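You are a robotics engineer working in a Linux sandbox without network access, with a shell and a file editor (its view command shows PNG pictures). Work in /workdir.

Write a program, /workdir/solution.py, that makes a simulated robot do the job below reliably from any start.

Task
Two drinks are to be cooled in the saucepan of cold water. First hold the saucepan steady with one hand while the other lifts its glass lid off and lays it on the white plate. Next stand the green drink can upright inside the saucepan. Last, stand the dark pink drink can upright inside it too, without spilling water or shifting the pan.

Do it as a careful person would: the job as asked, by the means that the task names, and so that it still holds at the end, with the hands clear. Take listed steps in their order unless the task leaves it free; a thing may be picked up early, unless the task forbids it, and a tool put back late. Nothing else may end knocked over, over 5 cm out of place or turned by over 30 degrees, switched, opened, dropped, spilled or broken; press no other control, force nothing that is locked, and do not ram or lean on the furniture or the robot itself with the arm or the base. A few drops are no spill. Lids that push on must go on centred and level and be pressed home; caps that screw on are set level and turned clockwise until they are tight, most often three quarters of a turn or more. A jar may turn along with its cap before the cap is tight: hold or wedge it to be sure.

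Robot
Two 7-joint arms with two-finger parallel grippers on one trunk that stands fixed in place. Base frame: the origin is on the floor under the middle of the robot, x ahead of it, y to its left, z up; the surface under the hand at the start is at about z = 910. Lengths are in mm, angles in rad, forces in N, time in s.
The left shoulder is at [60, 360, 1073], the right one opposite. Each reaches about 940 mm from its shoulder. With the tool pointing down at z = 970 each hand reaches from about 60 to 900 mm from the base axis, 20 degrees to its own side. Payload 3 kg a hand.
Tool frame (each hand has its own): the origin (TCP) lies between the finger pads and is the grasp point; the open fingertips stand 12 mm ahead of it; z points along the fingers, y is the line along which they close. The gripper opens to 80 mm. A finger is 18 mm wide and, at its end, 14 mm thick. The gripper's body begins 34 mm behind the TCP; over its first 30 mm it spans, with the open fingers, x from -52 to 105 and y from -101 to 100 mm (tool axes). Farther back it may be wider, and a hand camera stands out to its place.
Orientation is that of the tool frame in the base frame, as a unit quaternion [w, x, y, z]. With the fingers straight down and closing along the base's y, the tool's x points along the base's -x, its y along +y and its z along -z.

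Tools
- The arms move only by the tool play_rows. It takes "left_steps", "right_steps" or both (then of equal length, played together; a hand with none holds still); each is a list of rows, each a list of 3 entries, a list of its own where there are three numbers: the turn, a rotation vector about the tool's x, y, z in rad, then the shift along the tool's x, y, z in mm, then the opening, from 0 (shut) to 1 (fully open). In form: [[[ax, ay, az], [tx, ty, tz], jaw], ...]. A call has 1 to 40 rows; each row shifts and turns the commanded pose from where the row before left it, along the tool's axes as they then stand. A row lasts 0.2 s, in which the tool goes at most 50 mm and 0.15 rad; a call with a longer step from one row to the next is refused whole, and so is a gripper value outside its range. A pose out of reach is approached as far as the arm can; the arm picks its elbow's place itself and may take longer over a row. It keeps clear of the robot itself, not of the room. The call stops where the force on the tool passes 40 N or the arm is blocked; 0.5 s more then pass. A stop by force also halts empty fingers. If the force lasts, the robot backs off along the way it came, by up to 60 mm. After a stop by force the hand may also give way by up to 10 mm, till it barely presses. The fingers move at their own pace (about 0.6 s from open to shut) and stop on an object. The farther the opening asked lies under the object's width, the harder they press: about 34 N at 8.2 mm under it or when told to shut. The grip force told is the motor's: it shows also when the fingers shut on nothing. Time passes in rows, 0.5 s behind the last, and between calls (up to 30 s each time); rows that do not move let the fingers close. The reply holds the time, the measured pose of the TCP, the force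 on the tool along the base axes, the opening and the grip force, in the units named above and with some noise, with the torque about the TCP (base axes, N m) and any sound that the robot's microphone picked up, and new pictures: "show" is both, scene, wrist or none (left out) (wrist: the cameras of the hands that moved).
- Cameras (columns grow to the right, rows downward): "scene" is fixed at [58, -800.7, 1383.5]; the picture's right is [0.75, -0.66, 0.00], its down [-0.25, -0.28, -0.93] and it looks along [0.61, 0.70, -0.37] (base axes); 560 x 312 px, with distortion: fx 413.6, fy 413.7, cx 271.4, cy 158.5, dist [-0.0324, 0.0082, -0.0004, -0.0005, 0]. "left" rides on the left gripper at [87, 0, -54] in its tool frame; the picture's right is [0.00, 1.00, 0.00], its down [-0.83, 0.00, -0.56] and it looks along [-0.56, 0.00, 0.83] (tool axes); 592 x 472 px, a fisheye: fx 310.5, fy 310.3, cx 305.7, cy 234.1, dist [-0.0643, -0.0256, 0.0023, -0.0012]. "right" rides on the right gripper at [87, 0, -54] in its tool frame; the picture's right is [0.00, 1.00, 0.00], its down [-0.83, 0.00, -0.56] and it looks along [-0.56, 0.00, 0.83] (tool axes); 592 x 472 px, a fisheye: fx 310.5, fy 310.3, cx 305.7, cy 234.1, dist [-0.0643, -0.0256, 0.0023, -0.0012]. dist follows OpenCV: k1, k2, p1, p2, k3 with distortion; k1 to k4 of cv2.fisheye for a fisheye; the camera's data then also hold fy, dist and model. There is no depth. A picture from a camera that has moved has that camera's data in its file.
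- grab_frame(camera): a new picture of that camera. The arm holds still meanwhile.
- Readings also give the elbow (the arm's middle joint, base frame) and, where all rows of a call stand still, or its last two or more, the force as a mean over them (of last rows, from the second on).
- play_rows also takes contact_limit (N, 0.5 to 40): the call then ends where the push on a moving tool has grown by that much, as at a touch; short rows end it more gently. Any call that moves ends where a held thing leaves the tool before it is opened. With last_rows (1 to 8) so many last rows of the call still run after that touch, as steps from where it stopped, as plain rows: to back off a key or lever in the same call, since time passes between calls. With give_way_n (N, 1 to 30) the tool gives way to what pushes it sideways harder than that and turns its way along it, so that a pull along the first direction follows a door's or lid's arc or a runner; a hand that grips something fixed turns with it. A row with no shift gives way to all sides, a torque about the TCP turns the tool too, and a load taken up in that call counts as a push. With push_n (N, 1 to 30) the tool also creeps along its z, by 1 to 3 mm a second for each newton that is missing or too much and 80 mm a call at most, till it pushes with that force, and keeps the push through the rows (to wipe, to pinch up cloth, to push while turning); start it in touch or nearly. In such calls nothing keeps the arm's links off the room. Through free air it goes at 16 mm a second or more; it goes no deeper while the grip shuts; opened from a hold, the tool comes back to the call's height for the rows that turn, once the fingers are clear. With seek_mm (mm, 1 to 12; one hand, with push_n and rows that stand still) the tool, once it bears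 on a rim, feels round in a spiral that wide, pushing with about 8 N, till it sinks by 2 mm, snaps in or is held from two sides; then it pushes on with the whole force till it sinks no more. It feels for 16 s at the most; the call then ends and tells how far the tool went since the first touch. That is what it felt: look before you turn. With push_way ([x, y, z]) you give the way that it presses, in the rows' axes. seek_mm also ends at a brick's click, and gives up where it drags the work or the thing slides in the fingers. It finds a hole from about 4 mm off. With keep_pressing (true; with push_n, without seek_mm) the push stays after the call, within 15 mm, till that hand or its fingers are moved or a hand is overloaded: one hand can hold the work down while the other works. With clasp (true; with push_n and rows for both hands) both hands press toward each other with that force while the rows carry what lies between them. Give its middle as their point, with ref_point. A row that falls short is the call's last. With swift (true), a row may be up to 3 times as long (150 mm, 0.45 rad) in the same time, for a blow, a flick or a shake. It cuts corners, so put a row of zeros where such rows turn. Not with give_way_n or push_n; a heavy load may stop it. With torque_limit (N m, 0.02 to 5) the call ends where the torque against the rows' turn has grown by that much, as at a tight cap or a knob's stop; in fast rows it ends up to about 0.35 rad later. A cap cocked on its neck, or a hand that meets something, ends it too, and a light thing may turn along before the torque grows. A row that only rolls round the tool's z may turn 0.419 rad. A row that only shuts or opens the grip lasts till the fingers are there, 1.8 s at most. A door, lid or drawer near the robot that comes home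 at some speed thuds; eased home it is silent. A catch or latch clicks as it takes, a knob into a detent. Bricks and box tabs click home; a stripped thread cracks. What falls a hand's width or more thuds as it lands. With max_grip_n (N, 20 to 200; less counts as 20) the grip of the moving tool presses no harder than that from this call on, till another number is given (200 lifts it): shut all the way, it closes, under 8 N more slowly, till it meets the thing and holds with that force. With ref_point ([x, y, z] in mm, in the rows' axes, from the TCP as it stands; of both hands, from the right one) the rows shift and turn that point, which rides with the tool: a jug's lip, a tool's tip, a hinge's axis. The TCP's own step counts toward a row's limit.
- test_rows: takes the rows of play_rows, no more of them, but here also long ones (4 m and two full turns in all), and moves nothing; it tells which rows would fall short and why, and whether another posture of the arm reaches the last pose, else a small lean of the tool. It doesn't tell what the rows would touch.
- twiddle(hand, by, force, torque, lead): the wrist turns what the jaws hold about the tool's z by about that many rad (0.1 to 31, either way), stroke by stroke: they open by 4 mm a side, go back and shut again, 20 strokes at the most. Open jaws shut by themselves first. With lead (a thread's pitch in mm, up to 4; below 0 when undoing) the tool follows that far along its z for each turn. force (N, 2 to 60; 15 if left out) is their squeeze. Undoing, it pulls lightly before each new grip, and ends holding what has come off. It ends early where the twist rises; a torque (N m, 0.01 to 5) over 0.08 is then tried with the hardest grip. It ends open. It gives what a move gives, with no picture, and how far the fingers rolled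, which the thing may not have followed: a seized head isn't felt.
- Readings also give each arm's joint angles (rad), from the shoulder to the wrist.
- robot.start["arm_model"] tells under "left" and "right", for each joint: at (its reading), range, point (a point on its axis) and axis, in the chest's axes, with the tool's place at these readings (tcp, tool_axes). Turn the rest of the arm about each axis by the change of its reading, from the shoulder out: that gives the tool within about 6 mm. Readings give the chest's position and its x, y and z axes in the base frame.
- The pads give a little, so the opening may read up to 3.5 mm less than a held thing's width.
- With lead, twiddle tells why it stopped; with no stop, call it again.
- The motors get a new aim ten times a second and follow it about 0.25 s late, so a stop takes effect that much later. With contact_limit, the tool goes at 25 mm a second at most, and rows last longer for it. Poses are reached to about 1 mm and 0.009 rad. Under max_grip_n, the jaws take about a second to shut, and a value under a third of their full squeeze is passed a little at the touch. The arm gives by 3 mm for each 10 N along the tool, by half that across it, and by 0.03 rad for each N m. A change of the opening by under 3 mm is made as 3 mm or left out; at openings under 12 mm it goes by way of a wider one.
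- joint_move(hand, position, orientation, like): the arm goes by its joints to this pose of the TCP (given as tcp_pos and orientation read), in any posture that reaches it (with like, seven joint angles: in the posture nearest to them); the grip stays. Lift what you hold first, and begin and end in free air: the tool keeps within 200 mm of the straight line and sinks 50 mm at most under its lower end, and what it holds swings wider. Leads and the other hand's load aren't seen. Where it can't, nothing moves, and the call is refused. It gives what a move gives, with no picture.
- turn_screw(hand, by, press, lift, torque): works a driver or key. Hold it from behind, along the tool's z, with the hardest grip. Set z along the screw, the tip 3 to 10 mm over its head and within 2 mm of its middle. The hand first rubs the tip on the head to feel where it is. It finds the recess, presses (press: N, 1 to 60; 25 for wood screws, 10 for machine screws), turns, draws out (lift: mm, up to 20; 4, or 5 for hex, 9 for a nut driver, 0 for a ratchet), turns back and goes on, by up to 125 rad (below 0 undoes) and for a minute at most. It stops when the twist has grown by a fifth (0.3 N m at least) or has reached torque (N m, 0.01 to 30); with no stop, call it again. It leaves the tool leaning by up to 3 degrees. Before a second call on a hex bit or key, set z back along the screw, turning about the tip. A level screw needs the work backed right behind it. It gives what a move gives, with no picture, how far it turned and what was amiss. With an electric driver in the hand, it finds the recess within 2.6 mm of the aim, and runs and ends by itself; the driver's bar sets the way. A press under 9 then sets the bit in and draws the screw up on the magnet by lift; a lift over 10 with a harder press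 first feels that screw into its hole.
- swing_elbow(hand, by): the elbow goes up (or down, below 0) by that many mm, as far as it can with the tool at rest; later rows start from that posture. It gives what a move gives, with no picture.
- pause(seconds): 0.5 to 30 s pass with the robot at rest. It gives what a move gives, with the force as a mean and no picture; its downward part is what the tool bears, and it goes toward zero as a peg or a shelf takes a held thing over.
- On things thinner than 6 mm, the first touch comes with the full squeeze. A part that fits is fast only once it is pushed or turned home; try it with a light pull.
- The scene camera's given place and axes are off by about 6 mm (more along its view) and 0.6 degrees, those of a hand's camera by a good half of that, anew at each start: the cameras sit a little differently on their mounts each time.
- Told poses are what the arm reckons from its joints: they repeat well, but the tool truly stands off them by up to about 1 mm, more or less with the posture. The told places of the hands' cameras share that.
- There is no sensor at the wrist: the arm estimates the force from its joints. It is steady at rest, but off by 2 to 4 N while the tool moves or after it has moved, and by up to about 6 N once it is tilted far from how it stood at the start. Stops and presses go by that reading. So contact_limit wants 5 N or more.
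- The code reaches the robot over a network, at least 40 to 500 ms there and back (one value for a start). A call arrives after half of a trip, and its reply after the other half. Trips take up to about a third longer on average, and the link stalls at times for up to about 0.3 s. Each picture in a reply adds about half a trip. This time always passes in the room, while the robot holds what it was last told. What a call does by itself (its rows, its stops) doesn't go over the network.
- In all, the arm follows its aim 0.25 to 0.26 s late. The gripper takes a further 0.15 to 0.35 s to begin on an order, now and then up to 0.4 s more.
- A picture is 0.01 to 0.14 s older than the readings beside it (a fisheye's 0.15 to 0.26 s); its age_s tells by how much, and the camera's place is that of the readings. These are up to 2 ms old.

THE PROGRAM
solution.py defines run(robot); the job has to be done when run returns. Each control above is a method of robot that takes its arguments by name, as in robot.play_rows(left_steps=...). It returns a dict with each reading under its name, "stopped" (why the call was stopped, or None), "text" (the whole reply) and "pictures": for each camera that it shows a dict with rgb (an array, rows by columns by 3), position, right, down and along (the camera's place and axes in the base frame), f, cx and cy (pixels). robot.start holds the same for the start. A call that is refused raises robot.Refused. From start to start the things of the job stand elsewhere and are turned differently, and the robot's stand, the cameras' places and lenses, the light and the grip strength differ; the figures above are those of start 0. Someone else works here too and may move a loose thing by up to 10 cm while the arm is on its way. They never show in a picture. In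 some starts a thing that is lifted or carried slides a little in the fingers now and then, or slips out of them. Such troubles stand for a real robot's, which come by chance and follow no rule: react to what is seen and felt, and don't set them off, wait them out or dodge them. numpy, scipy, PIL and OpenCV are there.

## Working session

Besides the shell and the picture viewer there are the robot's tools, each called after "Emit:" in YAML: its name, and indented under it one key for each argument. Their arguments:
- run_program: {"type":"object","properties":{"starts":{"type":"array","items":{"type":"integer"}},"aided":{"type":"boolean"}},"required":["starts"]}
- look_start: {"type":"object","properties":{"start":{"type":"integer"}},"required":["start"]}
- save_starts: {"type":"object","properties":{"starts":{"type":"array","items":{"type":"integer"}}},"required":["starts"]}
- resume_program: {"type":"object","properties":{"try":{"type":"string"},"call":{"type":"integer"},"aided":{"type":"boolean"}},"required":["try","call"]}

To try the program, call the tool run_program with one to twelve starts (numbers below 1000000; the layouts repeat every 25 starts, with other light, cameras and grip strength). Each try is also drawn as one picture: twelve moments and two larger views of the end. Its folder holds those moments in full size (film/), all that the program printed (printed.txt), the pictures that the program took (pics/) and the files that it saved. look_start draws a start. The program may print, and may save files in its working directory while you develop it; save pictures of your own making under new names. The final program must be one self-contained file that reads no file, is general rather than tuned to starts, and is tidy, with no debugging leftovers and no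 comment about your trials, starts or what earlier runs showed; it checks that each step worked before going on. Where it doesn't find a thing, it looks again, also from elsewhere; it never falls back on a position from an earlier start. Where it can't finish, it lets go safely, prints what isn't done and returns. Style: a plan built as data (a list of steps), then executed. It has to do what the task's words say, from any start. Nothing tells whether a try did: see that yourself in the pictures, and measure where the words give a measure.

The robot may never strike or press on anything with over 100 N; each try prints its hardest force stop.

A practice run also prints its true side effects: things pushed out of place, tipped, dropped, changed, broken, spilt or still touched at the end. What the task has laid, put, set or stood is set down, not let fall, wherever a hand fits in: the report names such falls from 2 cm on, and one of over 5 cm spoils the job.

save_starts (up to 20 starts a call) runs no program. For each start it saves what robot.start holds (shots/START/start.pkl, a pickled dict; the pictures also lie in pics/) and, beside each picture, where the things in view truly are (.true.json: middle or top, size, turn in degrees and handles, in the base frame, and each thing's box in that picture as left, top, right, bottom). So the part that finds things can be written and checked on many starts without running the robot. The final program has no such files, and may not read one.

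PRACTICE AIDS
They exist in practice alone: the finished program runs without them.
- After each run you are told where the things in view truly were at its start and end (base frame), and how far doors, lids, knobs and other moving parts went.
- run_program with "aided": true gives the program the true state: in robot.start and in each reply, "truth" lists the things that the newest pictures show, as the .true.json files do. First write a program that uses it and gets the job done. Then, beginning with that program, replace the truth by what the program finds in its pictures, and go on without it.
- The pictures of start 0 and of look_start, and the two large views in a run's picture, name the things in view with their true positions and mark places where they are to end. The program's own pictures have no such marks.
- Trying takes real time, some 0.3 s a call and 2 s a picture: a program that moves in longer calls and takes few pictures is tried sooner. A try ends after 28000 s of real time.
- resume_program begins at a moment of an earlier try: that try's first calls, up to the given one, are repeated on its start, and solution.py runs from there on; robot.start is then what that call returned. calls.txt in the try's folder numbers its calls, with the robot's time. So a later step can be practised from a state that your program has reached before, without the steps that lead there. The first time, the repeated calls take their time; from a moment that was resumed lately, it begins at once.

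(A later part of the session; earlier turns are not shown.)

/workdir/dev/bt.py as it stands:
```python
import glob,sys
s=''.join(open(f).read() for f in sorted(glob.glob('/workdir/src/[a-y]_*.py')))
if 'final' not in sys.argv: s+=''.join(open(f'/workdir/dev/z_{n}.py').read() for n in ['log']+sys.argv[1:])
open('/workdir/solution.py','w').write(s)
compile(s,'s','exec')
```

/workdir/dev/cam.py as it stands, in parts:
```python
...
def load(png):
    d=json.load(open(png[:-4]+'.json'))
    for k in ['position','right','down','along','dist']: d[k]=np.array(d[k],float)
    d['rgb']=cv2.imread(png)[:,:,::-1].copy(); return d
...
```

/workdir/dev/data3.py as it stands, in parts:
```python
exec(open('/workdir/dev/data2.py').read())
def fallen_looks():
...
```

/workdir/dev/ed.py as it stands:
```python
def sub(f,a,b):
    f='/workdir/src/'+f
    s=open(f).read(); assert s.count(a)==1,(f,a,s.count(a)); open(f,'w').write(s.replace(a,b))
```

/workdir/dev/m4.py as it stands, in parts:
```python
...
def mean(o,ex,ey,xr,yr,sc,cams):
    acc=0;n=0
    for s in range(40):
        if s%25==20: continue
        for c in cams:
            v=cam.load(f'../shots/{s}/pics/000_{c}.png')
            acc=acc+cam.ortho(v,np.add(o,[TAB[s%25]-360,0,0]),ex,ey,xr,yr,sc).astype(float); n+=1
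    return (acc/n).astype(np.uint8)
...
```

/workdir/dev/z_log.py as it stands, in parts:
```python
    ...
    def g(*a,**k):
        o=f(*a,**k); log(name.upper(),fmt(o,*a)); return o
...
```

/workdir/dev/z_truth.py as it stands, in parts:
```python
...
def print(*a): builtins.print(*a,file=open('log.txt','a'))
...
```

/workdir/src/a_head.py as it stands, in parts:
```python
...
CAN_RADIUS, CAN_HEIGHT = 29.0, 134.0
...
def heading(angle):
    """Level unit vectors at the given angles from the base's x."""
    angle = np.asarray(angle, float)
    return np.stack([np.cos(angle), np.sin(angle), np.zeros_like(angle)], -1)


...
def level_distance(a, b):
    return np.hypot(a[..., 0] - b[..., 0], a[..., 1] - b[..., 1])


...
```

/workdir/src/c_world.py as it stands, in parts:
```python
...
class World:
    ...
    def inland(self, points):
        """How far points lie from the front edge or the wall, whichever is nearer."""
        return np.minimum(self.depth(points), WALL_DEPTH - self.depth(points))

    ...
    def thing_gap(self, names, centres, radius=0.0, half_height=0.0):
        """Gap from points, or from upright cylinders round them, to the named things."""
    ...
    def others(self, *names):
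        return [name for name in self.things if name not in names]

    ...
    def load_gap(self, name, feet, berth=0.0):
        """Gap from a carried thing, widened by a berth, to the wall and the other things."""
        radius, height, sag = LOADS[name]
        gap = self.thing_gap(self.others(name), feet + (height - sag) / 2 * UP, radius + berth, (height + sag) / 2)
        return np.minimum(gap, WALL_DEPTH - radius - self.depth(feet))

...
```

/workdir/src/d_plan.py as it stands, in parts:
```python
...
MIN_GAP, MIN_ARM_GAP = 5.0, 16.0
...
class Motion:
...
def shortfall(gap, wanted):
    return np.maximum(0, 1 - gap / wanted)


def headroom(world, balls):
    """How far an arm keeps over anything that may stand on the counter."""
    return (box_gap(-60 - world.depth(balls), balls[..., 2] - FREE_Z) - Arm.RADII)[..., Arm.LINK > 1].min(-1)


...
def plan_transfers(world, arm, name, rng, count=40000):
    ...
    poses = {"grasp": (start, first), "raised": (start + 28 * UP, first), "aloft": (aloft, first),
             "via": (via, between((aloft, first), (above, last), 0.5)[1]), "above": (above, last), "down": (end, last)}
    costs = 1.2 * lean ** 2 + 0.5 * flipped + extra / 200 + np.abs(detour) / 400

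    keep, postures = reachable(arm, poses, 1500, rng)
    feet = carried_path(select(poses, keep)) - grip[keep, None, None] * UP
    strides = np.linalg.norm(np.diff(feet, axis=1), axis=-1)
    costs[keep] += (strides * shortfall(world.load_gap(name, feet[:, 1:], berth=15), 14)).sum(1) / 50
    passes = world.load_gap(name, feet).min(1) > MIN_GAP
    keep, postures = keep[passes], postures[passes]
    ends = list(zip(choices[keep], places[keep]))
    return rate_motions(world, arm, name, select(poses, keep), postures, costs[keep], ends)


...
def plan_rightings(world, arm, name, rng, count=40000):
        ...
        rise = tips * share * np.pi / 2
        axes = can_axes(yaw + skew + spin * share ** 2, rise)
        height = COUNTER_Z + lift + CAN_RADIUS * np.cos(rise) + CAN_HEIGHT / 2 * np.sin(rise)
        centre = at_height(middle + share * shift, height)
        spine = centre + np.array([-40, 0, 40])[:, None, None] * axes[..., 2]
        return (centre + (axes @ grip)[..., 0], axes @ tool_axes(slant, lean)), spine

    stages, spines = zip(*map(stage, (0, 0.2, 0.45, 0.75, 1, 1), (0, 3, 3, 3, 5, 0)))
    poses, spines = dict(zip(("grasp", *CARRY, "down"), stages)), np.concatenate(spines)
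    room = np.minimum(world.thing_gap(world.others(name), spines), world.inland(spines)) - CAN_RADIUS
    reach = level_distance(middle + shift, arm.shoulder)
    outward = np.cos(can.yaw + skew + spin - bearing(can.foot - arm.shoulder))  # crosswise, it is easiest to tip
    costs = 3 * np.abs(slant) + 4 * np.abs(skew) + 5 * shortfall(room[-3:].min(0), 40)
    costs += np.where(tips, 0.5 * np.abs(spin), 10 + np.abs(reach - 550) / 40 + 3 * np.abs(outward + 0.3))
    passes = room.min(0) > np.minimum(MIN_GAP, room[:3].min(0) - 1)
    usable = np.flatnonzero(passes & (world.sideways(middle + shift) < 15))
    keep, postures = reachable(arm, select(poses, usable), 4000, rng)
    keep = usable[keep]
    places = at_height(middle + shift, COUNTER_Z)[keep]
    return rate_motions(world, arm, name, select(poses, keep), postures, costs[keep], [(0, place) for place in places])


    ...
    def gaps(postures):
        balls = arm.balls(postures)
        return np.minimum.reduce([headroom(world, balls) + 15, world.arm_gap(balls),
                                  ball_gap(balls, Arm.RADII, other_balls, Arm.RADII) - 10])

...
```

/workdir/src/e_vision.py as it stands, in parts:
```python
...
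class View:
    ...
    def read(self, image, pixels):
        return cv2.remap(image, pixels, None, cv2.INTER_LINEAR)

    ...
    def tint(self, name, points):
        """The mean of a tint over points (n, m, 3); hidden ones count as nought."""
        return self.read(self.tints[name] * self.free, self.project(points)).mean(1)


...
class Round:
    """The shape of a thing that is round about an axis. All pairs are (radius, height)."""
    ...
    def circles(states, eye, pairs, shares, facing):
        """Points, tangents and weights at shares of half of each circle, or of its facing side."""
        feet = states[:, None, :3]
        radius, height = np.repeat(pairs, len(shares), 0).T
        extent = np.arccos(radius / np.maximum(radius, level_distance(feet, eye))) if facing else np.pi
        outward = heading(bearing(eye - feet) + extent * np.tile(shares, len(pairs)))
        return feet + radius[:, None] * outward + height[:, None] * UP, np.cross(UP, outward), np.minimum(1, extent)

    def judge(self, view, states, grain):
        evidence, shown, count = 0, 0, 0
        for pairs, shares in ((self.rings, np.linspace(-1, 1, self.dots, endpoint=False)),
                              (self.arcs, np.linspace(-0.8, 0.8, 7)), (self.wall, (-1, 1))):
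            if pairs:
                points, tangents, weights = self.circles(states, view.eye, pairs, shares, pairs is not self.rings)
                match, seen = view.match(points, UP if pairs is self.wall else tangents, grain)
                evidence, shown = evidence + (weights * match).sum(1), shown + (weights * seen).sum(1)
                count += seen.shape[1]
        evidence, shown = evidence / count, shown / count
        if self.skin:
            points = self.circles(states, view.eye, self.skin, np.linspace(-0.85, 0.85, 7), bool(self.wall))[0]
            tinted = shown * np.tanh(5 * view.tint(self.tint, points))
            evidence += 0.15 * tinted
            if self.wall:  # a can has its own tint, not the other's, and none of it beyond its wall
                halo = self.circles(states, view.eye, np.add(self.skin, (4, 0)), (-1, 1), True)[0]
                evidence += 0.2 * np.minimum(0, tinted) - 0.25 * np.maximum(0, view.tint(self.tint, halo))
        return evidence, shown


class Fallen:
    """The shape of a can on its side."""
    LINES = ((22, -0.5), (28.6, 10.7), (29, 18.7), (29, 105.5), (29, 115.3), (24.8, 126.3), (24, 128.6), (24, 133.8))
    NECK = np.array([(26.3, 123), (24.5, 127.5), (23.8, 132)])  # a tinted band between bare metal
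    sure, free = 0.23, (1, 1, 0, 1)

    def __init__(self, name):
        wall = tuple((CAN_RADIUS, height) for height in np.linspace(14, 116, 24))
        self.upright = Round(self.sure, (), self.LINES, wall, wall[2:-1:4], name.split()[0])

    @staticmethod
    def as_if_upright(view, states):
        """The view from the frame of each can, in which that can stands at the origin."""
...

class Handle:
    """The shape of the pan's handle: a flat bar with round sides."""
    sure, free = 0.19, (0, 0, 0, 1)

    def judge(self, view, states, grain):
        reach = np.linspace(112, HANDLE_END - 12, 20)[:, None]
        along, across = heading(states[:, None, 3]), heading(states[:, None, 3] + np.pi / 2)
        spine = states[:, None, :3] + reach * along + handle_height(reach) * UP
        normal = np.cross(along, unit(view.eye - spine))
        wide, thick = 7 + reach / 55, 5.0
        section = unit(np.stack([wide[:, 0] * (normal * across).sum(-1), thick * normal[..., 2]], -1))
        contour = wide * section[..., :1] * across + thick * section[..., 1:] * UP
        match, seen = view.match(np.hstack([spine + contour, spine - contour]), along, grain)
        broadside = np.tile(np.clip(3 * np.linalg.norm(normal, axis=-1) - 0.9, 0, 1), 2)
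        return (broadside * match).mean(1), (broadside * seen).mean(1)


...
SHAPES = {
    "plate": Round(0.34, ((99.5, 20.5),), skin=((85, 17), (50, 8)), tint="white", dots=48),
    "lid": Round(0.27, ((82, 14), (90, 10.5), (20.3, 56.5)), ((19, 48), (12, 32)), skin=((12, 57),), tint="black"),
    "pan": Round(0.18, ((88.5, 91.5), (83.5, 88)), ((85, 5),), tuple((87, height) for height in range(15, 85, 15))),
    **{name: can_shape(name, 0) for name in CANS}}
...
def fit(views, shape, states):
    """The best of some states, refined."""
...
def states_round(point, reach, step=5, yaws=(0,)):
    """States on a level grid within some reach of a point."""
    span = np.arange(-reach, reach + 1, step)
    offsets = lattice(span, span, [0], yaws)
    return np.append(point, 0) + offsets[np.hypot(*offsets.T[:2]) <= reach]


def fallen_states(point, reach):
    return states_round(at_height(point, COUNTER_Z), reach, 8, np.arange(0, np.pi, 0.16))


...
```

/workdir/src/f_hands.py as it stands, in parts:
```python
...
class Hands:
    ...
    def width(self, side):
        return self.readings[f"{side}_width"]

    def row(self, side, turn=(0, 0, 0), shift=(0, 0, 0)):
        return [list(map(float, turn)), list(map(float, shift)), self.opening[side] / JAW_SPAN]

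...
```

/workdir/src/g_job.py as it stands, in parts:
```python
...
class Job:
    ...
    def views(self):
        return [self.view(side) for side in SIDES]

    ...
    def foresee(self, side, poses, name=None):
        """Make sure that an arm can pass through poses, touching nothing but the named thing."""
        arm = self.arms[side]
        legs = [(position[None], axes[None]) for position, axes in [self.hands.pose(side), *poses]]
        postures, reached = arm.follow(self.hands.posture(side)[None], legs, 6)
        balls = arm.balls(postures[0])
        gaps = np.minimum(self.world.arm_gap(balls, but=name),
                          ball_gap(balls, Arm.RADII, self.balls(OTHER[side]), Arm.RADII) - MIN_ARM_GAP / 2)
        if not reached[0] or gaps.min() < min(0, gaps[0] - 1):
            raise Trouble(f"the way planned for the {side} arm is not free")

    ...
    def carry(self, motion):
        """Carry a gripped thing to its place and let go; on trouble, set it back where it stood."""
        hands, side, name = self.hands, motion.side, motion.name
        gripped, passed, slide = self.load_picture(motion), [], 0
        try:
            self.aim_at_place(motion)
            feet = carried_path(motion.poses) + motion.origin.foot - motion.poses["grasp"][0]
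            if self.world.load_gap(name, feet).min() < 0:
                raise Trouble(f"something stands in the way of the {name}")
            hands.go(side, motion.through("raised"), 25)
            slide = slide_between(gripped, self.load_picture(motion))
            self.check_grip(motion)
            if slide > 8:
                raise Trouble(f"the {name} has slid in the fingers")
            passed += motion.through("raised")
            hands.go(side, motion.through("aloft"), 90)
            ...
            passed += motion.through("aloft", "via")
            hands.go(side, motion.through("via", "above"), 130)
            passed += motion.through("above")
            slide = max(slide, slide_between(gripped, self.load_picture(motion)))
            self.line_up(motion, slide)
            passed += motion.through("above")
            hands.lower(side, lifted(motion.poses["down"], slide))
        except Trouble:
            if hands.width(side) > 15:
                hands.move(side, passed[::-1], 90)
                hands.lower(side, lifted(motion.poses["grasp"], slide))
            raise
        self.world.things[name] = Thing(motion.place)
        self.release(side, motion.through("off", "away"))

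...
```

View /workdir/pics/m.png

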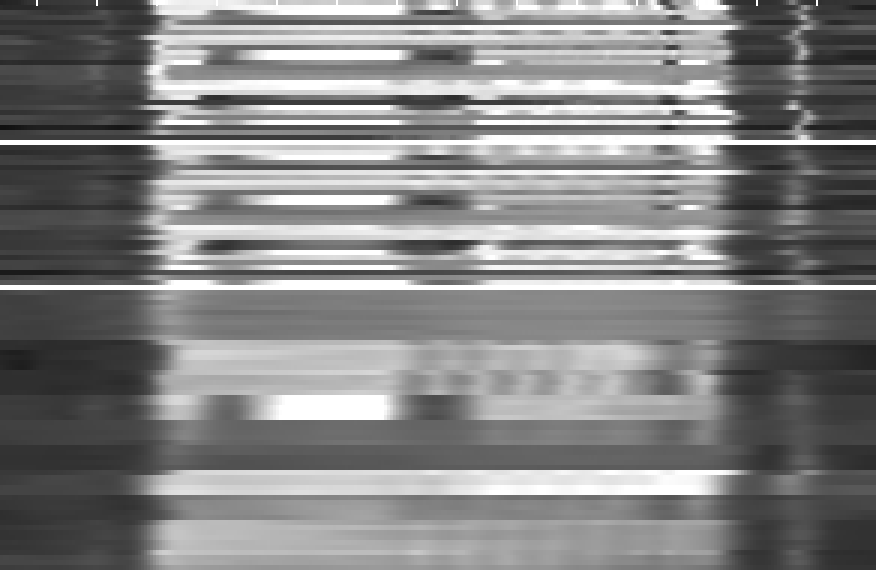

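```bash
cd /workdir && cat > /tmp/e.py <<'EOF'
import sys; sys.path.insert(0,'/workdir/dev')
from ed import sub
s=open('/workdir/src/e_vision.py').read()
a=s.index('    def judge(self, view, states, grain):\n        return self.upright.judge'); b=s.index('class Handle:')
s=s[:a]+'''    def tints(self, view, states, circles):
        """How far each of some circles leans toward the can's colour."""
        view, shares = self.as_if_upright(view, states), np.linspace(-0.8, 0.8, 11)
        return [view.tint("toward " + self.upright.tint, Round.circles(0 * states, view.eye, [circle], shares, True)[0])
                for circle in circles]

    def judge(self, view, states, grain):
        evidence, shown = self.upright.judge(self.as_if_upright(view, states), 0 * states, grain)
        label = np.dot((-1, 1, 1, -1), self.tints(view, states, self.LABEL_ENDS))
        return evidence + 0.1 * shown * np.tanh(2 * label), shown

    def band(self, view, state):
        """How clearly the band on the neck shows, if the top is where the state has it."""
        states = state + np.linspace(-2, 2, 9)[:, None] * np.append(heading(state[3]), 0)
        return np.dot((-0.5, 1, -0.5), self.tints(view, states, self.NECK)).max()


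'''+s[b:]
s=s.replace('''    NECK = np.array([(26.3, 123), (24.5, 127.5), (23.8, 132)])  # a tinted band between bare metal
''','''    LABEL_ENDS = ((29, 16), (29, 22), (29, 112), (28, 118))  # just outside and inside the label
    NECK = ((26.3, 123), (24.5, 127.5), (23.8, 132))  # a tinted band between bare metal
''')
open('/workdir/src/e_vision.py','w').write(s)
EOF
python3 /tmp/e.py; cat > dev/w21.py <<'EOF'
exec(open('/workdir/dev/data3.py').read())
part=int(sys.argv[1]); out=[]
for k,(d,i,who,j,n,s) in enumerate(fallen_looks()):
    if k%2!=part or who>'aim2' and who!='find' or (d=='016_start28' and i>65): continue
    V=j.views(); F=Fallen(n)
    t=time.time(); g=fit(V,F,fallen_states(s[:3]+[13,-24,0],120)); t=time.time()-t
    y=g.state[3]+np.pi*(np.cos(g.state[3]-s[3])<0)
    b=[[F.band(v,np.append(g.state[:3],y+turn)) for v in V] for turn in (0,np.pi)]
    u=fit(V,SHAPES[n],states_round(s[:3],200,7)).score if who=='find' else 0
    out.append((d,i,who,n,s,tuple(g),np.array(b),t,u))
pickle.dump(out,open(f'dev/w21b_{part}.pkl','wb'))
EOF
(OMP_NUM_THREADS=1 python3 dev/w21.py 0 & OMP_NUM_THREADS=1 python3 dev/w21.py 1; wait) && cat > dev/w22.py <<'EOF'
exec(open('/workdir/dev/lib.py').read())
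R=sorted(sum([pickle.load(open(f'dev/w21b_{p}.pkl','rb')) for p in (0,1)],[]),key=lambda r:r[:2])
for who in ('find','aim1','aim2'):
    X=[r for r in R if r[2]==who]; M=np.array([r[6][0].sum()-r[6][1].sum() for r in X]); E=[abs((r[5][0]-r[4])[:3]@heading(r[4][3])) for r in X]
    print(who,len(X),'wrong',(M<=0).sum(),np.percentile(M,[0,5,50]),'axial',np.percentile(E,[50,90,100]),'score',np.percentile([r[5][1] for r in X],[0,5,50]),'t',np.mean([r[7] for r in X]),'vs upright',np.percentile([r[5][1]-r[8] for r in X],[0,5,50]))
for r in R:
    m=r[6][0].sum()-r[6][1].sum(); e=level_distance(r[5][0],r[4])
    if m<0.005 or e>8: print(r[:4],'m%.2f e%.0f sc%.2f'%(m,e,r[5][1]),r[6].ravel())
EOF
python3 dev/w22.py
```

```text
find 150 wrong 4 [-0.02  0.01  0.07] axial [ 0.85  4.03 11.22] score [0.23 0.26 0.38] t 0.9703789869944255 vs upright [0.09 0.1  0.2 ]
aim1 28 wrong 0 [0.03 0.04 0.12] axial [0.67 2.19 3.49] score [0.32 0.33 0.39] t 0.9767223596572876 vs upright [0.32 0.33 0.39]
aim2 28 wrong 0 [0.06 0.07 0.26] axial [0.65 2.28 3.06] score [0.17 0.33 0.4 ] t 0.9946879914828709 vs upright [0.17 0.33 0.4 ]
('012_start1022', 23, 'find', 'pink can') m-0.01 e7 sc0.23 [ 0.   -0.01 -0.01  0.02]
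('014_start0', 12, 'find', 'green can') m0.00 e1 sc0.46 [ 0.01 -0.   -0.    0.01]
('014_start4', 27, 'find', 'pink can') m-0.02 e4 sc0.31 [-0.02  0.01 -0.    0.  ]
('015_start17', 8, 'find', 'green can') m0.00 e1 sc0.34 [0.02 0.01 0.01 0.01]
('015_start38', 28, 'find', 'pink can') m0.00 e8 sc0.27 [ 0.02 -0.    0.01  0.  ]
('015_start5', 25, 'find', 'pink can') m-0.02 e11 sc0.33 [ 0.01 -0.02 -0.    0.01]
('015_start5', 29, 'find', 'pink can') m-0.01 e12 sc0.34 [ 0.01 -0.03 -0.   -0.  ]
```

```bash
cd /workdir && grep -n -B8 -A22 "left the tool" runs/016_start33/log.txt | cut -c1-210 | head -70; cat dev/w19.py
```

```text
89-  197.0 close_in l [636.3, 227.8, 975.4] F [-0.8, -1.3, 1.2] w 80.0 0.1    
90-  199.4 grip l [636.3, 227.6, 975.7] F [-0.9, -0.7, 0.3] w 40.4 44.1    
91-  202.2 carry l [635.8, 227.4, 1002.7] F [-2.3, -1.8, -4.0] w 40.4 43.5    
92-SLIDE_BETWEEN 0.0
93-  204.9 carry l [636.2, 227.6, 1082.1] F [-1.6, -1.4, -2.4] w 30.5 0.0  STOP stopped in row 5 (left hand): the held t  
94-  206.6 carry l [635.7, 227.1, 1003.1] F [0.4, -1.0, 0.5] w 0.0 30.1    
95-  207.9 lower l [635.7, 227.6, 989.4] F [0.0, -0.6, 0.0] w 0.0 29.4    
96-  211.7 lower l [636.1, 228.6, 969.5] F [-0.8, -0.8, 1.0] w 0.0 30.2  STOP stopped in row 16 (left hand): the force  
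97:PRINT Trying to hold the pan and lay its lid on the plate: the left hand was held up: stopped in row 5 (left hand): the held thing left the tool.
98-  213.0 grip r [661.3, -40.5, 1280.1] F [0.4, -0.6, 1.8] w 80.0 0.0    
99-  215.1 grip l [635.8, 227.5, 970.1] F [-1.2, -1.3, 0.9] w 80.0 0.1    
100-  219.4 release l [650.0, 188.5, 1198.0] F [-1.1, -0.3, -0.6] w 80.0 0.0    
101-LOOK 23 find  lid(636,228) PLA(683,279)e1 GRE(840,232)e2 PIN(911,-168)e1 PAN(401,-172,19d)e5
102-  222.6 travel l [619.0, 242.1, 1227.9] F [-1.2, -3.0, 0.3] w 80.0 0.0 dq 0.03   
103-  224.4 travel l [552.9, 273.3, 1324.6] F [-0.1, -2.4, -0.7] w 80.0 0.1 dq 0.01   
104-LOOK 24 find  lid(636,228) PLA(683,279)e1 GRE(838,232)e3 PIN(912,-168)e2 PAN(403,-169,19d)e4
105-SEEK ('lid', True, Thing(foot=array([607.6, 160.3, 916.1]), yaw=np.float64(0.0), fallen=False, lost=False, blur=inf))
106-LOOK 24 find  LID(608,159)e17!BAD PLA(683,279)e1 GRE(838,232)e3 PIN(912,-168)e2 PAN(402,-169,19d)e5
107-PRINT Trying to hold the pan and lay its lid on the plate: neither hand has a way to move the lid.
108-  229.0 grip l [553.2, 273.5, 1324.3] F [-0.2, -2.5, -0.2] w 80.0 0.0    
109-  230.2 grip r [661.4, -40.6, 1279.9] F [1.6, -0.5, 1.7] w 80.0 0.1    
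110-LOOK 25 find  LID(608,159)e18!BAD PLA(683,279)e1 GRE(839,232)e3 PIN(912,-168)e2 PAN(403,-169,19d)e5
111-PRINT Trying to hold the pan and lay its lid on the plate: neither hand has a way to move the lid.
112-  233.4 grip l [553.2, 273.5, 1324.3] F [-0.2, -2.5, -0.2] w 80.0 0.2    
113-  234.7 grip r [661.4, -40.6, 1279.9] F [1.6, -0.5, 1.7] w 80.0 0.1    
114-LOOK 26 find  LID(608,159)e18!BAD PLA(683,279)e1 GRE(839,232)e2 PIN(912,-168)e2 PAN(403,-169,19d)e4
115-PLAN_MOVE left lid c0.3 lean0 sl0 cam0.0
116-  239.8 travel r [618.1, -85.7, 1375.9] F [0.3, 1.0, 0.3] w 80.0 0.0 dq 0.10   
117-  241.7 travel l [608.2, 158.6, 1165.1] F [-1.4, -1.6, -1.8] w 80.0 0.0 dq 0.05   
118-LOOK 27 aim  LID(609,161)e12 PLA(683,278)e1 GRE(840,231)e2 PIN(911,-168)e1 pan(403,-169,18d)
119-  245.0 close_in l [609.2, 160.0, 1029.9] F [-0.3, -1.6, 1.4] w 80.0 0.0    
exec(open('/workdir/dev/data3.py').read())
part=int(sys.argv[1]); out=[]
for d in (aided('008*')+aided('01[01]*'))[part::2]:
    for i,who,j,T,held,load in looks(d):
        if len(T)<5 or who!='find' or i>30: continue
        V=j.views(); st,w=true_world(int(d.split('start')[1])%25); w.things=T
        for n in CANS:
            if min(level_distance(v.eye,T[n].foot) for v in V)>330: continue
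            a=fit(V,(CANS_IN_PAN if w.in_pan(n) else SHAPES)[n],states_round(T[n].foot,20)); S=fallen_states(T[n].foot,250); b=fit(V,Fallen(n),S[w.inland(S[:,:3])>0])
            out.append((d,i,n,bool(w.in_pan(n)),a.score,b.score,b.blur,level_distance(b.state,T[n].foot)))
pickle.dump(out,open(f'dev/w19_{part}.pkl','wb'))
```

```bash
cd /workdir && sed -n 100,135p runs/016_start23/log.txt | cut -c1-200; echo; grep -n -B22 -A6 "FIXTURE the grip" runs/016_start33/log.txt | cut -c1-200; grep -n "PRINT" runs/016_start{22,33,28}/log.txt | cut -c1-170
```

```text
LOOK 24 find  LID(480,253)e4 PLA(479,249)e3 GRE(876,283)e1 PIN(859,-227)e1 PAN(396,-200,-6d)e4
PRINT LID True
PLAN_MOVE left green can c6.0 lean50 sl2 cam0.8
PLAN_MOVE left green can c0.7 lean35 sl0 cam-0.6
  228.0 travel r [601.7, 149.9, 1181.9] F [-1.2, 1.0, 0.4] w 80.0 0.0 dq 0.04   
  229.8 travel r [683.9, 41.6, 1258.9] F [-0.6, 0.4, 0.0] w 80.0 0.1 dq 0.01   
  231.8 travel l [475.0, 467.6, 1338.2] F [-1.9, -2.2, 1.5] w 80.0 0.1 dq 0.02   
  233.5 travel l [672.2, 408.5, 1265.6] F [-0.8, -1.6, -0.3] w 80.0 0.0 dq 0.02   
  235.2 travel l [809.5, 288.5, 1165.1] F [-2.0, 0.0, -1.7] w 80.0 0.1 dq 0.01   
LOOK 25 aim  LID(480,253)e4 PLA(479,249)e3 GRE(873,284)e3 pin(859,-227) pan(396,-200,-6d)
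  239.2 close_in l [831.1, 287.2, 1080.3] F [-2.4, 0.0, -0.3] w 80.0 0.1    
LOOK 26 aim  LID(480,253)e4 pla(479,249) GRE(874,283)e2 pin(859,-227) pan(396,-200,-6d)
  244.9 close_in l [871.6, 283.0, 1023.4] F [-0.7, -0.1, 0.1] w 80.0 0.1    
LOOK 27 aim  LID(480,253)e4 pla(479,249) GRE(876,283)e1 pin(859,-227) pan(396,-200,-6d)
  247.7 close_in l [872.8, 283.0, 1022.4] F [-0.4, -1.6, -1.6] w 80.0 0.0    
  249.6 grip l [872.8, 282.9, 1022.5] F [-0.1, -1.8, -0.8] w 57.2 36.7    
  252.7 carry l [874.2, 282.9, 1052.2] F [-2.8, -0.9, 1.6] w 49.2 6.2    
SLIDE_BETWEEN 0
  255.3 lower l [874.1, 282.9, 1036.3] F [1.1, 0.6, -1.1] w 0.0 27.6    
  260.9 lower l [873.2, 283.1, 1003.5] F [-2.5, -0.2, 0.8] w 0.0 28.2    
PRINT FIXTURE the load did not come to stand where it should
  262.2 grip r [684.4, 41.8, 1258.5] F [-0.7, -0.8, -0.5] w 80.0 0.0    
  264.4 grip l [873.2, 283.2, 1003.7] F [-2.7, -0.3, 0.7] w 79.6 0.0    
  269.0 release l [819.2, 261.0, 1245.9] F [1.1, -0.6, 0.2] w 79.6 0.0    
FIXTURE laid
LOOK 30 find  LID(480,253)e4 PLA(479,249)e3 gre(876,283) pin(859,-227) pan(396,-200,-6d)
  272.8 travel l [703.5, 280.1, 1271.5] F [-0.8, -1.5, -1.1] w 79.6 0.0 dq 0.01   
LOOK 31 find  LID(480,253)e4 PLA(479,249)e3 gre(876,283) PIN(859,-227)e1 pan(396,-200,-6d)
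SEEK ('green can', True, Thing(foot=array([963.2, 164.6, 910. ]), yaw=np.float64(3.0014186337357547), fallen=True, lost=False, blur=inf))
LOOK 31 find  LID(480,253)e4 PLA(479,249)e3 GRE(963,164)e17!BAD PIN(859,-227)e1 pan(396,-200,-6d)
  284.5 travel r [499.9, -29.9, 1353.2] F [0.4, -0.3, 0.4] w 80.0 0.1 dq 0.08   
  286.3 travel r [316.1, -158.2, 1356.1] F [-0.1, 0.0, 0.6] w 80.0 0.1 dq 0.02   
LOOK 32 find  LID(480,253)e4 PLA(479,249)e3 GRE(952,167)e11 PIN(859,-227)e1 PAN(400,-200,-7d)e1
PLAN_MOVE left green can c20.1 lean46 sl-8 cam0.7
  293.8 travel r [558.6, -115.5, 1372.5] F [-0.7, -0.8, -0.5] w 80.0 0.0 dq 0.01   
  296.9 travel l [789.1, 224.4, 1204.8] F [-1.7, -0.8, -0.2] w 79.6 0.0 dq 0.03   

134-LOOK 32 find  LID(681,278)e2 pla(683,278) GRE(840,232)e2 PIN(912,-168)e2 pan(403,-169,18d)
135-PRINT LID True
136-PLAN_MOVE left green can c19.5 lean28 sl2 cam0.5
137-PLAN_MOVE left green can c17.0 lean29 sl-0 cam0.5
138-PLAN_MOVE left green can c19.9 lean20 sl2 cam0.3
139-PLAN_MOVE left green can c16.0 lean28 sl-2 cam0.5
140-PLAN_MOVE left green can c18.4 lean28 sl-1 cam0.5
141-PLAN_MOVE left green can c1.9 lean23 sl5 cam0.4
142-PLAN_MOVE left green can c0.3 lean12 sl0 cam-0.2
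143-  296.9 travel r [531.2, -161.4, 1358.9] F [1.2, -0.4, 1.5] w 80.0 0.2 dq 0.01   
144-  298.7 travel l [816.5, 231.8, 1165.3] F [-2.1, -0.2, -1.1] w 79.7 0.1 dq 0.01   
145-LOOK 33 aim  LID(681,278)e2 pla(683,278) GRE(840,233)e1 PIN(912,-168)e2 PAN(403,-169,17d)e4
146-  301.5 close_in l [824.8, 233.4, 1086.5] F [0.3, -0.1, -0.1] w 79.7 0.1    
147-LOOK 34 aim  LID(681,278)e2 pla(683,278) GRE(840,233)e1 PIN(912,-168)e2 PAN(403,-169,17d)e4
148-  307.1 close_in l [839.6, 232.6, 1017.6] F [-1.1, -1.5, -0.9] w 79.7 0.0    
149-LOOK 35 aim  LID(681,278)e2 pla(683,278) GRE(840,233)e1 PIN(912,-168)e2 PAN(403,-169,17d)e4
150-  309.4 close_in l [839.7, 232.8, 1018.7] F [-1.5, -0.9, -1.7] w 79.7 0.1    
151-  311.8 grip l [839.3, 233.0, 1018.6] F [-0.2, -1.9, -2.3] w 57.7 43.8    
152-  315.2 carry l [839.0, 233.0, 1049.7] F [-3.0, 0.0, -0.1] w 51.2 43.0    
153-SLIDE_BETWEEN 0
154-  317.5 lower l [839.5, 233.1, 1050.2] F [-3.0, -1.2, -2.1] w 50.9 42.1  STOP stopped in row 3 (left hand): the force   
155-  319.5 lower l [838.4, 233.8, 1050.8] F [-2.5, -1.1, -2.0] w 50.6 41.0  STOP stopped in row 7 (left hand): the force   
156:PRINT FIXTURE the grip on the green can is not sound
157-  320.8 grip r [531.2, -161.3, 1359.0] F [0.2, -0.9, 1.0] w 80.0 0.0    
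158-  323.3 grip l [839.2, 232.5, 1049.5] F [-1.9, 0.2, -0.4] w 80.0 0.1    
159-  327.4 release l [744.1, 201.9, 1183.2] F [-1.3, 0.5, -0.9] w 80.0 0.1    
160-FIXTURE laid
161-LOOK 38 find  LID(682,279)e1 pla(683,278) gre(840,232) PIN(912,-168)e2 PAN(403,-169,17d)e4
162-  330.7 travel l [731.9, 331.1, 1256.8] F [-1.5, 0.0, -1.5] w 80.0 0.1 dq 0.02   
runs/016_start22/log.txt:33:PRINT Trying to hold the pan and lay its lid on the plate: FIXTURE put-back.
runs/016_start22/log.txt:97:PRINT LID True
runs/016_start22/log.txt:210:PRINT green can True
runs/016_start22/log.txt:293:PRINT pink can True
runs/016_start33/log.txt:35:PRINT Trying to hold the pan and lay its lid on the plate: FIXTURE put-back.
runs/016_start33/log.txt:97:PRINT Trying to hold the pan and lay its lid on the plate: the left hand was held up: stopped in row 5 (left hand): the held thing left the to
runs/016_start33/log.txt:107:PRINT Trying to hold the pan and lay its lid on the plate: neither hand has a way to move the lid.
runs/016_start33/log.txt:111:PRINT Trying to hold the pan and lay its lid on the plate: neither hand has a way to move the lid.
runs/016_start33/log.txt:135:PRINT LID True
runs/016_start33/log.txt:156:PRINT FIXTURE the grip on the green can is not sound
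runs/016_start33/log.txt:188:PRINT green can True
runs/016_start33/log.txt:272:PRINT Trying to stand the pink can in the pan: the pink can has moved.
runs/016_start33/log.txt:337:PRINT pink can True
runs/016_start28/log.txt:32:PRINT Trying to hold the pan and lay its lid on the plate: FIXTURE put-back.
runs/016_start28/log.txt:99:PRINT LID True
runs/016_start28/log.txt:182:PRINT green can True
runs/016_start28/log.txt:230:PRINT Trying to stand the pink can in the pan: the pink can has moved.
runs/016_start28/log.txt:238:PRINT Trying to stand the pink can in the pan: the pink can has moved.
runs/016_start28/log.txt:247:PRINT Trying to stand the pink can in the pan: the pink can has moved.
runs/016_start28/log.txt:256:PRINT Trying to stand the pink can in the pan: the pink can has moved.
runs/016_start28/log.txt:265:PRINT Trying to stand the pink can in the pan: the pink can has moved.
runs/016_start28/log.txt:274:PRINT Trying to stand the pink can in the pan: the pink can has moved.
runs/016_start28/log.txt:320:PRINT pink can True
```

```bash
cd /workdir && cat > /tmp/e.py <<'EOF'
import sys; sys.path.insert(0,'/workdir/dev')
from ed import sub
sub('f_hands.py','''    def row(self, side''','''    def loaded(self, side):
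        """Whether the fingers press on something between them."""
        return self.width(side) > 10 and self.readings[f"{side}_grasp_force"] > 15

    def row(self, side''')
sub('g_job.py','if hands.width(side) > 15:','if hands.loaded(side):')
sub('d_plan.py','''def headroom(world''','''def passable(gaps, wanted):
    """Whether ways keep a wanted gap, or at least grow no tighter than they are at their start."""
    return gaps.min(-1) > np.minimum(wanted, gaps[..., 0] - 1)


def headroom(world''')
sub('d_plan.py','passes = world.load_gap(name, feet).min(1) > MIN_GAP','passes = passable(world.load_gap(name, feet), MIN_GAP)')
sub('d_plan.py','''    room = np.minimum(world.thing_gap(world.others(name), spines), world.inland(spines)) - CAN_RADIUS
''','''    room = np.minimum(world.thing_gap(world.others(name), spines), world.inland(spines)).min(1).T - CAN_RADIUS
''')
sub('d_plan.py','np.concatenate(spines)','np.array(spines)')
sub('d_plan.py','shortfall(room[-3:].min(0), 40)','shortfall(room[:, -1], 40)')
sub('d_plan.py','''    passes = room.min(0) > np.minimum(MIN_GAP, room[:3].min(0) - 1)
    usable = np.flatnonzero(passes & (world''','''    usable = np.flatnonzero(passable(room, MIN_GAP) & (world''')
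sub('g_job.py','if not reached[0] or gaps.min() < min(0, gaps[0] - 1):','if not (reached[0] and passable(gaps, 0)):')
sub('g_job.py','if self.world.load_gap(name, feet).min() < 0:','if not passable(self.world.load_gap(name, feet), 0):')
EOF
python3 /tmp/e.py; (OMP_NUM_THREADS=1 timeout 550 python3 dev/w19.py 0 & OMP_NUM_THREADS=1 timeout 550 python3 dev/w19.py 1; wait); python3 - <<'EOF'
import pickle,numpy as np
R=sum([pickle.load(open(f'/workdir/dev/w19_{p}.pkl','rb')) for p in (0,1)],[])
for inp in (False,True):
    X=[r for r in R if r[3]==inp]; print(inp,len(X),np.percentile([r[4]-r[5] for r in X],[0,2,10,50]).round(2),np.percentile([r[5] for r in X],[50,90,100]).round(2))
for r in R:
    if r[4]-r[5]<0.03: print(r[:4],np.round(r[4:],2))
EOF
ls -la dev/w19_*
```

```text
False 43 [-0.12 -0.02  0.09  0.2 ] [0.26 0.3  0.36]
True 115 [0.03 0.06 0.12 0.19] [0.19 0.23 0.26]
('008_start7', 11, 'pink can', False) [0.0000e+00 1.2000e-01 5.4600e+00 2.4684e+02]
('010_start8', 9, 'pink can', False) [ 0.28  0.28  2.72 47.41]
-rw-r--r-- 1 agent agent 7376 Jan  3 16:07 dev/w19_0.pkl
-rw-r--r-- 1 agent agent 6987 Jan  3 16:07 dev/w19_1.pkl
```

```bash
cd /workdir && cat dev/tplan.py | head -30; python3 dev/bt.py lay recover && (OMP_NUM_THREADS=1 timeout 500 python3 dev/tplan.py 2>&1 | tail -30)
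```

```text
exec(open('/workdir/dev/lib.py').read())
for s in map(int,sys.argv[1:]):
    st,w=true_world(s); arms={h:Arm(h,st) for h in SIDES}; rng=np.random.default_rng(0); t=time.time(); m=f'{s:2d}'
    try:
        h,tr=plan_uncovering(w,arms,rng); g=ball_gap(arms[tr.side].balls(tr.track),Arm.RADII,arms[h.side].balls(h.track[0]),Arm.RADII).min(); m+=f' hold {descr(h)} lid {descr(tr)} gap{g:.0f}'
    except Trouble as e: m+=' NOLID'
    w.things['lid']=Thing(w.places_for('lid')[0])
    for c in CANS:
        try: mo=plan_move(w,arms,c,rng); w.things[c]=Thing(mo.place); m+=' | '+descr(mo)
        except Trouble as e: m+=' | NONE'
    print(m.replace(' sl0','').replace(' sl-0',''),'%.0fs'%(time.time()-t),flush=True)
```

Emit:
run_program:
  starts: [28,23,27,32,34,36]
  aided: true

```text
start 28: the program ran to its end; ended at 661 s after 261 calls; force stops 0; side effects: none; picture: runs/017_start28/film.png
truly, at the start (base frame, mm): saucepan middle [356.0, -88.0, 959.0], turned -167.0 degrees; saucepan lid middle [437.0, -70.0, 1025.0], turned -167.0 degrees; greasy plate middle [492.0, 218.0, 920.0], turned 116.0 degrees; drink can middle [696.0, 76.0, 977.0], turned 93.0 degrees; drink can middle [677.0, 193.0, 977.0], turned 59.0 degrees; dishwasher tablet middle [730.0, -121.0, 917.0], turned 140.0 degrees; dishwasher tablet middle [730.0, -181.0, 917.0], turned 115.0 degrees; dishwasher tablet middle [730.0, -241.0, 917.0], turned 90.0 degrees
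truly, at the end (base frame, mm): saucepan middle [356.0, -89.0, 959.0], turned -168.0 degrees; saucepan lid middle [491.0, 218.0, 952.0], turned -87.0 degrees; greasy plate middle [491.0, 219.0, 920.0], turned 115.0 degrees; drink can middle [458.0, -104.0, 982.0], turned 36.0 degrees; drink can middle [421.0, -39.0, 982.0], turned 32.0 degrees
truly, parts that move: top kitchen sink unit drawer slides from 0 (shut) to 475 (open) mm: 0 at the start, 0 to 0 on the way, 0 at the end; second kitchen sink unit drawer slides from 0 (shut) to 475 (open) mm: 0 at the start, 0 to 0 on the way, 0 at the end; kitchen window handle turns from 0 (shut) to 90 (open) degrees: 0 at the start, 0 to 0 on the way, 0 at the end
Trying to hold the pan and lay its lid on the plate: FIXTURE put-back.
LID True
Trying to stand the green can in the pan: the right arm has no free way.
Trying to stand the green can in the pan: the right arm has no free way.
Trying to stand the green can in the pan: the right arm has no free way.
Trying to stand the green can in the pan: the right arm has no free way.
Trying to stand the green can in the pan: the right arm has no free way.
Trying to stand the green can in the pan: the right arm has no free way.
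Trying to stand the green can in the pan: the right arm has no free way.
green can True
pink can True

start 23: the program ran to its end; ended at 748 s after 285 calls; force stops 0; side effects: none; picture: runs/017_start23/film.png
truly, at the start (base frame, mm): saucepan middle [481.0, -213.0, 959.0], turned -8.0 degrees; saucepan lid middle [398.0, -201.0, 1025.0], turned -8.0 degrees; greasy plate middle [480.0, 247.0, 920.0], turned 103.0 degrees; drink can middle [876.0, 282.0, 977.0], turned -66.0 degrees; drink can middle [860.0, -228.0, 977.0], turned 0.0 degrees; dishwasher tablet middle [730.0, -230.0, 917.0], turned 115.0 degrees; dishwasher tablet middle [730.0, -170.0, 917.0], turned 140.0 degrees; dishwasher tablet middle [730.0, -290.0, 917.0], turned 90.0 degrees
truly, at the end (base frame, mm): saucepan middle [482.0, -210.0, 959.0], turned -7.0 degrees; saucepan lid middle [484.0, 251.0, 952.0], turned 69.0 degrees; greasy plate middle [478.0, 244.0, 920.0], turned 103.0 degrees; drink can middle [380.0, -169.0, 982.0], turned -118.0 degrees; drink can middle [417.0, -232.0, 982.0], turned 119.0 degrees
truly, parts that move: top kitchen sink unit drawer slides from 0 (shut) to 475 (open) mm: 0 at the start, 0 to 0 on the way, 0 at the end; second kitchen sink unit drawer slides from 0 (shut) to 475 (open) mm: 0 at the start, 0 to 0 on the way, 0 at the end; tap spout turns from 0 (shut) to 60 (open) degrees: 0 at the start, 0 to 0 on the way, 0 at the end; tap lever turns from 0 (shut) to 40 (open) degrees: -0 at the start, -0 to -0 on the way, -0 at the end
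Trying to hold the pan and lay its lid on the plate: FIXTURE put-back.
Trying to hold the pan and lay its lid on the plate: the right hand was held up: stopped in row 6 (right hand): the held thing left the tool.
LID True
green can True
pink can True

start 27: the program ran to its end; ended at 554 s after 238 calls; force stops 0; side effects: none; picture: runs/017_start27/film.png
truly, at the start (base frame, mm): saucepan middle [413.0, -209.0, 959.0], turned -89.0 degrees; saucepan lid middle [412.0, -126.0, 1025.0], turned -89.0 degrees; greasy plate middle [557.0, 152.0, 920.0], turned -171.0 degrees; drink can middle [826.0, 98.0, 977.0], turned 108.0 degrees; saucepan top [412.0, -126.0, 915.0], turned -89.0 degrees; drink can middle [718.0, -55.0, 977.0], turned 175.0 degrees; dishwasher tablet middle [630.0, -321.0, 917.0], turned 140.0 degrees; dishwasher tablet middle [630.0, -381.0, 917.0], turned 115.0 degrees; dishwasher tablet middle [630.0, -441.0, 917.0], turned 90.0 degrees; tap spout middle [742.0, 504.0, 1182.0], turned to 0.0 degrees (shut 0.0, open 60.0)
truly, at the end (base frame, mm): saucepan middle [408.0, -210.0, 959.0], turned -92.0 degrees; saucepan lid middle [559.0, 155.0, 952.0], turned -57.0 degrees; greasy plate middle [560.0, 158.0, 920.0], turned -172.0 degrees; drink can middle [429.0, -159.0, 982.0], turned 83.0 degrees; saucepan top [410.0, -127.0, 915.0], turned -92.0 degrees; drink can middle [391.0, -95.0, 982.0], turned 156.0 degrees; dishwasher tablet middle [630.0, -321.0, 917.0], turned 140.0 degrees
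truly, parts that move: tap spout turns from 0 (shut) to 60 (open) degrees: 0 at the start, 0 to 0 on the way, 0 at the end; tap lever turns from 0 (shut) to 40 (open) degrees: -0 at the start, -0 to -0 on the way, -0 at the end; kitchen window handle turns from 0 (shut) to 90 (open) degrees: 0 at the start, 0 to 0 on the way, 0 at the end; top kitchen sink unit drawer slides from 0 (shut) to 475 (open) mm: 0 at the start, 0 to 0 on the way, 0 at the end
Trying to hold the pan and lay its lid on the plate: FIXTURE put-back.
LID True
green can True
pink can True

start 32: the program ran to its end; ended at 664 s after 269 calls; force stops 0; side effects: none; picture: runs/017_start32/film.png
truly, at the start (base frame, mm): saucepan middle [537.0, -248.0, 959.0], turned -26.0 degrees; saucepan lid middle [462.0, -212.0, 1025.0], turned -26.0 degrees; greasy plate middle [576.0, 234.0, 920.0], turned -79.0 degrees; drink can middle [775.0, 76.0, 977.0], turned -110.0 degrees; saucepan top [462.0, -212.0, 915.0], turned -26.0 degrees; drink can middle [961.0, -254.0, 977.0], turned 98.0 degrees
truly, at the end (base frame, mm): saucepan middle [536.0, -249.0, 959.0], turned -26.0 degrees; saucepan lid middle [578.0, 232.0, 952.0], turned 18.0 degrees; greasy plate middle [583.0, 232.0, 920.0], turned -81.0 degrees; drink can middle [463.0, -175.0, 982.0], turned -101.0 degrees; drink can middle [463.0, -254.0, 982.0], turned -120.0 degrees
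truly, parts that move: top kitchen sink unit drawer slides from 0 (shut) to 475 (open) mm: 0 at the start, 0 to 0 on the way, 0 at the end; second kitchen sink unit drawer slides from 0 (shut) to 475 (open) mm: 0 at the start, 0 to 0 on the way, 0 at the end; kitchen window handle turns from 0 (shut) to 90 (open) degrees: 0 at the start, 0 to 0 on the way, 0 at the end
Trying to hold the pan and lay its lid on the plate: FIXTURE put-back.
LID True
green can True
FIXTURE the right hand was held up: stopped in row 10 (right hand): the force on the tool changed by as much as was asked
pink can True

start 34: the program ran to its end; ended at 716 s after 271 calls; force stops 0; side effects: can lime tipped; picture: runs/017_start34/film.png
truly, at the start (base frame, mm): saucepan middle [604.0, -268.0, 959.0], turned -107.0 degrees; saucepan lid middle [629.0, -189.0, 1025.0], turned -108.0 degrees; greasy plate middle [562.0, 263.0, 920.0], turned 142.0 degrees; drink can middle [902.0, 368.0, 977.0], turned -115.0 degrees; saucepan top [629.0, -189.0, 915.0], turned -107.0 degrees; drink can middle [864.0, 35.0, 977.0], turned 173.0 degrees; dishwasher tablet middle [780.0, -241.0, 917.0], turned 90.0 degrees; dishwasher tablet middle [780.0, -181.0, 917.0], turned 115.0 degrees; dishwasher tablet middle [780.0, -121.0, 917.0], turned 140.0 degrees; top kitchen sink unit drawer middle [666.0, -98.0, 786.0], slid to 0.0 (shut 0.0, open 475.0)
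truly, at the end (base frame, mm): saucepan middle [603.0, -269.0, 959.0], turned -107.0 degrees; saucepan lid middle [564.0, 266.0, 952.0], turned -66.0 degrees; greasy plate middle [563.0, 263.0, 920.0], turned 146.0 degrees; drink can middle [898.0, 430.0, 941.0], turned 136.0 degrees; saucepan top [627.0, -189.0, 915.0], turned -107.0 degrees; drink can middle [611.0, -158.0, 982.0], turned 113.0 degrees; dishwasher tablet middle [780.0, -241.0, 917.0], turned 90.0 degrees; dishwasher tablet middle [780.0, -181.0, 917.0], turned 115.0 degrees; dishwasher tablet middle [780.0, -121.0, 917.0], turned 140.0 degrees
truly, parts that move: top kitchen sink unit drawer slides from 0 (shut) to 475 (open) mm: 0 at the start, 0 to 0 on the way, 0 at the end; second kitchen sink unit drawer slides from 0 (shut) to 475 (open) mm: 0 at the start, 0 to 0 on the way, 0 at the end; tap spout turns from 0 (shut) to 60 (open) degrees: 0 at the start, 0 to 0 on the way, 0 at the end; tap lever turns from 0 (shut) to 40 (open) degrees: -0 at the start, -0 to -0 on the way, -0 at the end
Trying to hold the pan and lay its lid on the plate: FIXTURE put-back.
Trying to hold the pan and lay its lid on the plate: the left hand was held up: stopped in row 14 (left hand): the force on the tool changed by as much as was asked.
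LID True
Trying to stand the green can in the pan: neither hand has a way to move the green can.
Trying to stand the green can in the pan: neither hand has a way to move the green can.
Trying to stand the green can in the pan: neither hand has a way to move the green can.
Trying to stand the green can in the pan: neither hand has a way to move the green can.
Trying to stand the green can in the pan: neither hand has a way to move the green can.
Trying to stand the green can in the pan: neither hand has a way to move the green can.
Trying to stand the green can in the pan: neither hand has a way to move the green can.
Trying to stand the green can in the pan: neither hand has a way to move the green can.
Trying to stand the green can in the pan: neither hand has a way to move the green can.
Trying to stand the green can in the pan: neither hand has a way to move the green can.
Trying to stand the green can in the pan: neither hand has a way to move the green can.
Trying to stand the green can in the pan: neither hand has a way to move the green can.
green can False
Trying to stand the pink can in the pan: the grip on the pink can is not sound.
pink can True

start 36: the program ran to its end; ended at 621 s after 264 calls; force stops 0; side effects: none; picture: runs/017_start36/film.png
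truly, at the start (base frame, mm): saucepan middle [449.0, -103.0, 959.0], turned -104.0 degrees; saucepan lid middle [468.0, -22.0, 1025.0], turned -104.0 degrees; greasy plate middle [620.0, 223.0, 920.0], turned -1.0 degrees; drink can middle [744.0, 36.0, 977.0], turned -59.0 degrees; saucepan top [468.0, -22.0, 915.0], turned -104.0 degrees; drink can middle [739.0, -126.0, 977.0], turned -89.0 degrees; dishwasher tablet middle [730.0, -220.0, 917.0], turned 140.0 degrees; dishwasher tablet middle [730.0, -280.0, 917.0], turned 115.0 degrees; dishwasher tablet middle [730.0, -340.0, 917.0], turned 90.0 degrees
truly, at the end (base frame, mm): saucepan middle [447.0, -103.0, 959.0], turned -105.0 degrees; saucepan lid middle [621.0, 225.0, 952.0], turned -84.0 degrees; greasy plate middle [625.0, 224.0, 920.0], turned 1.0 degrees; drink can middle [437.0, -2.0, 982.0], turned -59.0 degrees; saucepan top [468.0, -22.0, 915.0], turned -105.0 degrees; drink can middle [501.0, -43.0, 982.0], turned 19.0 degrees; tap spout middle [842.0, 604.0, 1182.0], turned to 0.0 degrees (shut 0.0, open 60.0)
truly, parts that move: top kitchen sink unit drawer slides from 0 (shut) to 475 (open) mm: 0 at the start, 0 to 0 on the way, 0 at the end; tap lever turns from 0 (shut) to 40 (open) degrees: -0 at the start, -0 to -0 on the way, -0 at the end; tap spout turns from 0 (shut) to 60 (open) degrees: 0 at the start, 0 to 0 on the way, 0 at the end; second kitchen sink unit drawer slides from 0 (shut) to 475 (open) mm: 0 at the start, 0 to 0 on the way, 0 at the end; kitchen window handle turns from 0 (shut) to 90 (open) degrees: 0 at the start, 0 to 0 on the way, 0 at the end
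Trying to hold the pan and lay its lid on the plate: FIXTURE put-back.
Trying to hold the pan and lay its lid on the plate: the left hand was held up: stopped in row 14 (left hand): the force on the tool changed by as much as was asked.
Trying to hold the pan and lay its lid on the plate: the left hand was held up: stopped in row 15 (left hand): the force on the tool changed by as much as was asked.
LID True
FIXTURE the left hand was held up: stopped in row 9 (left hand): the force on the tool changed by as much as was asked
green can True
pink can True
```

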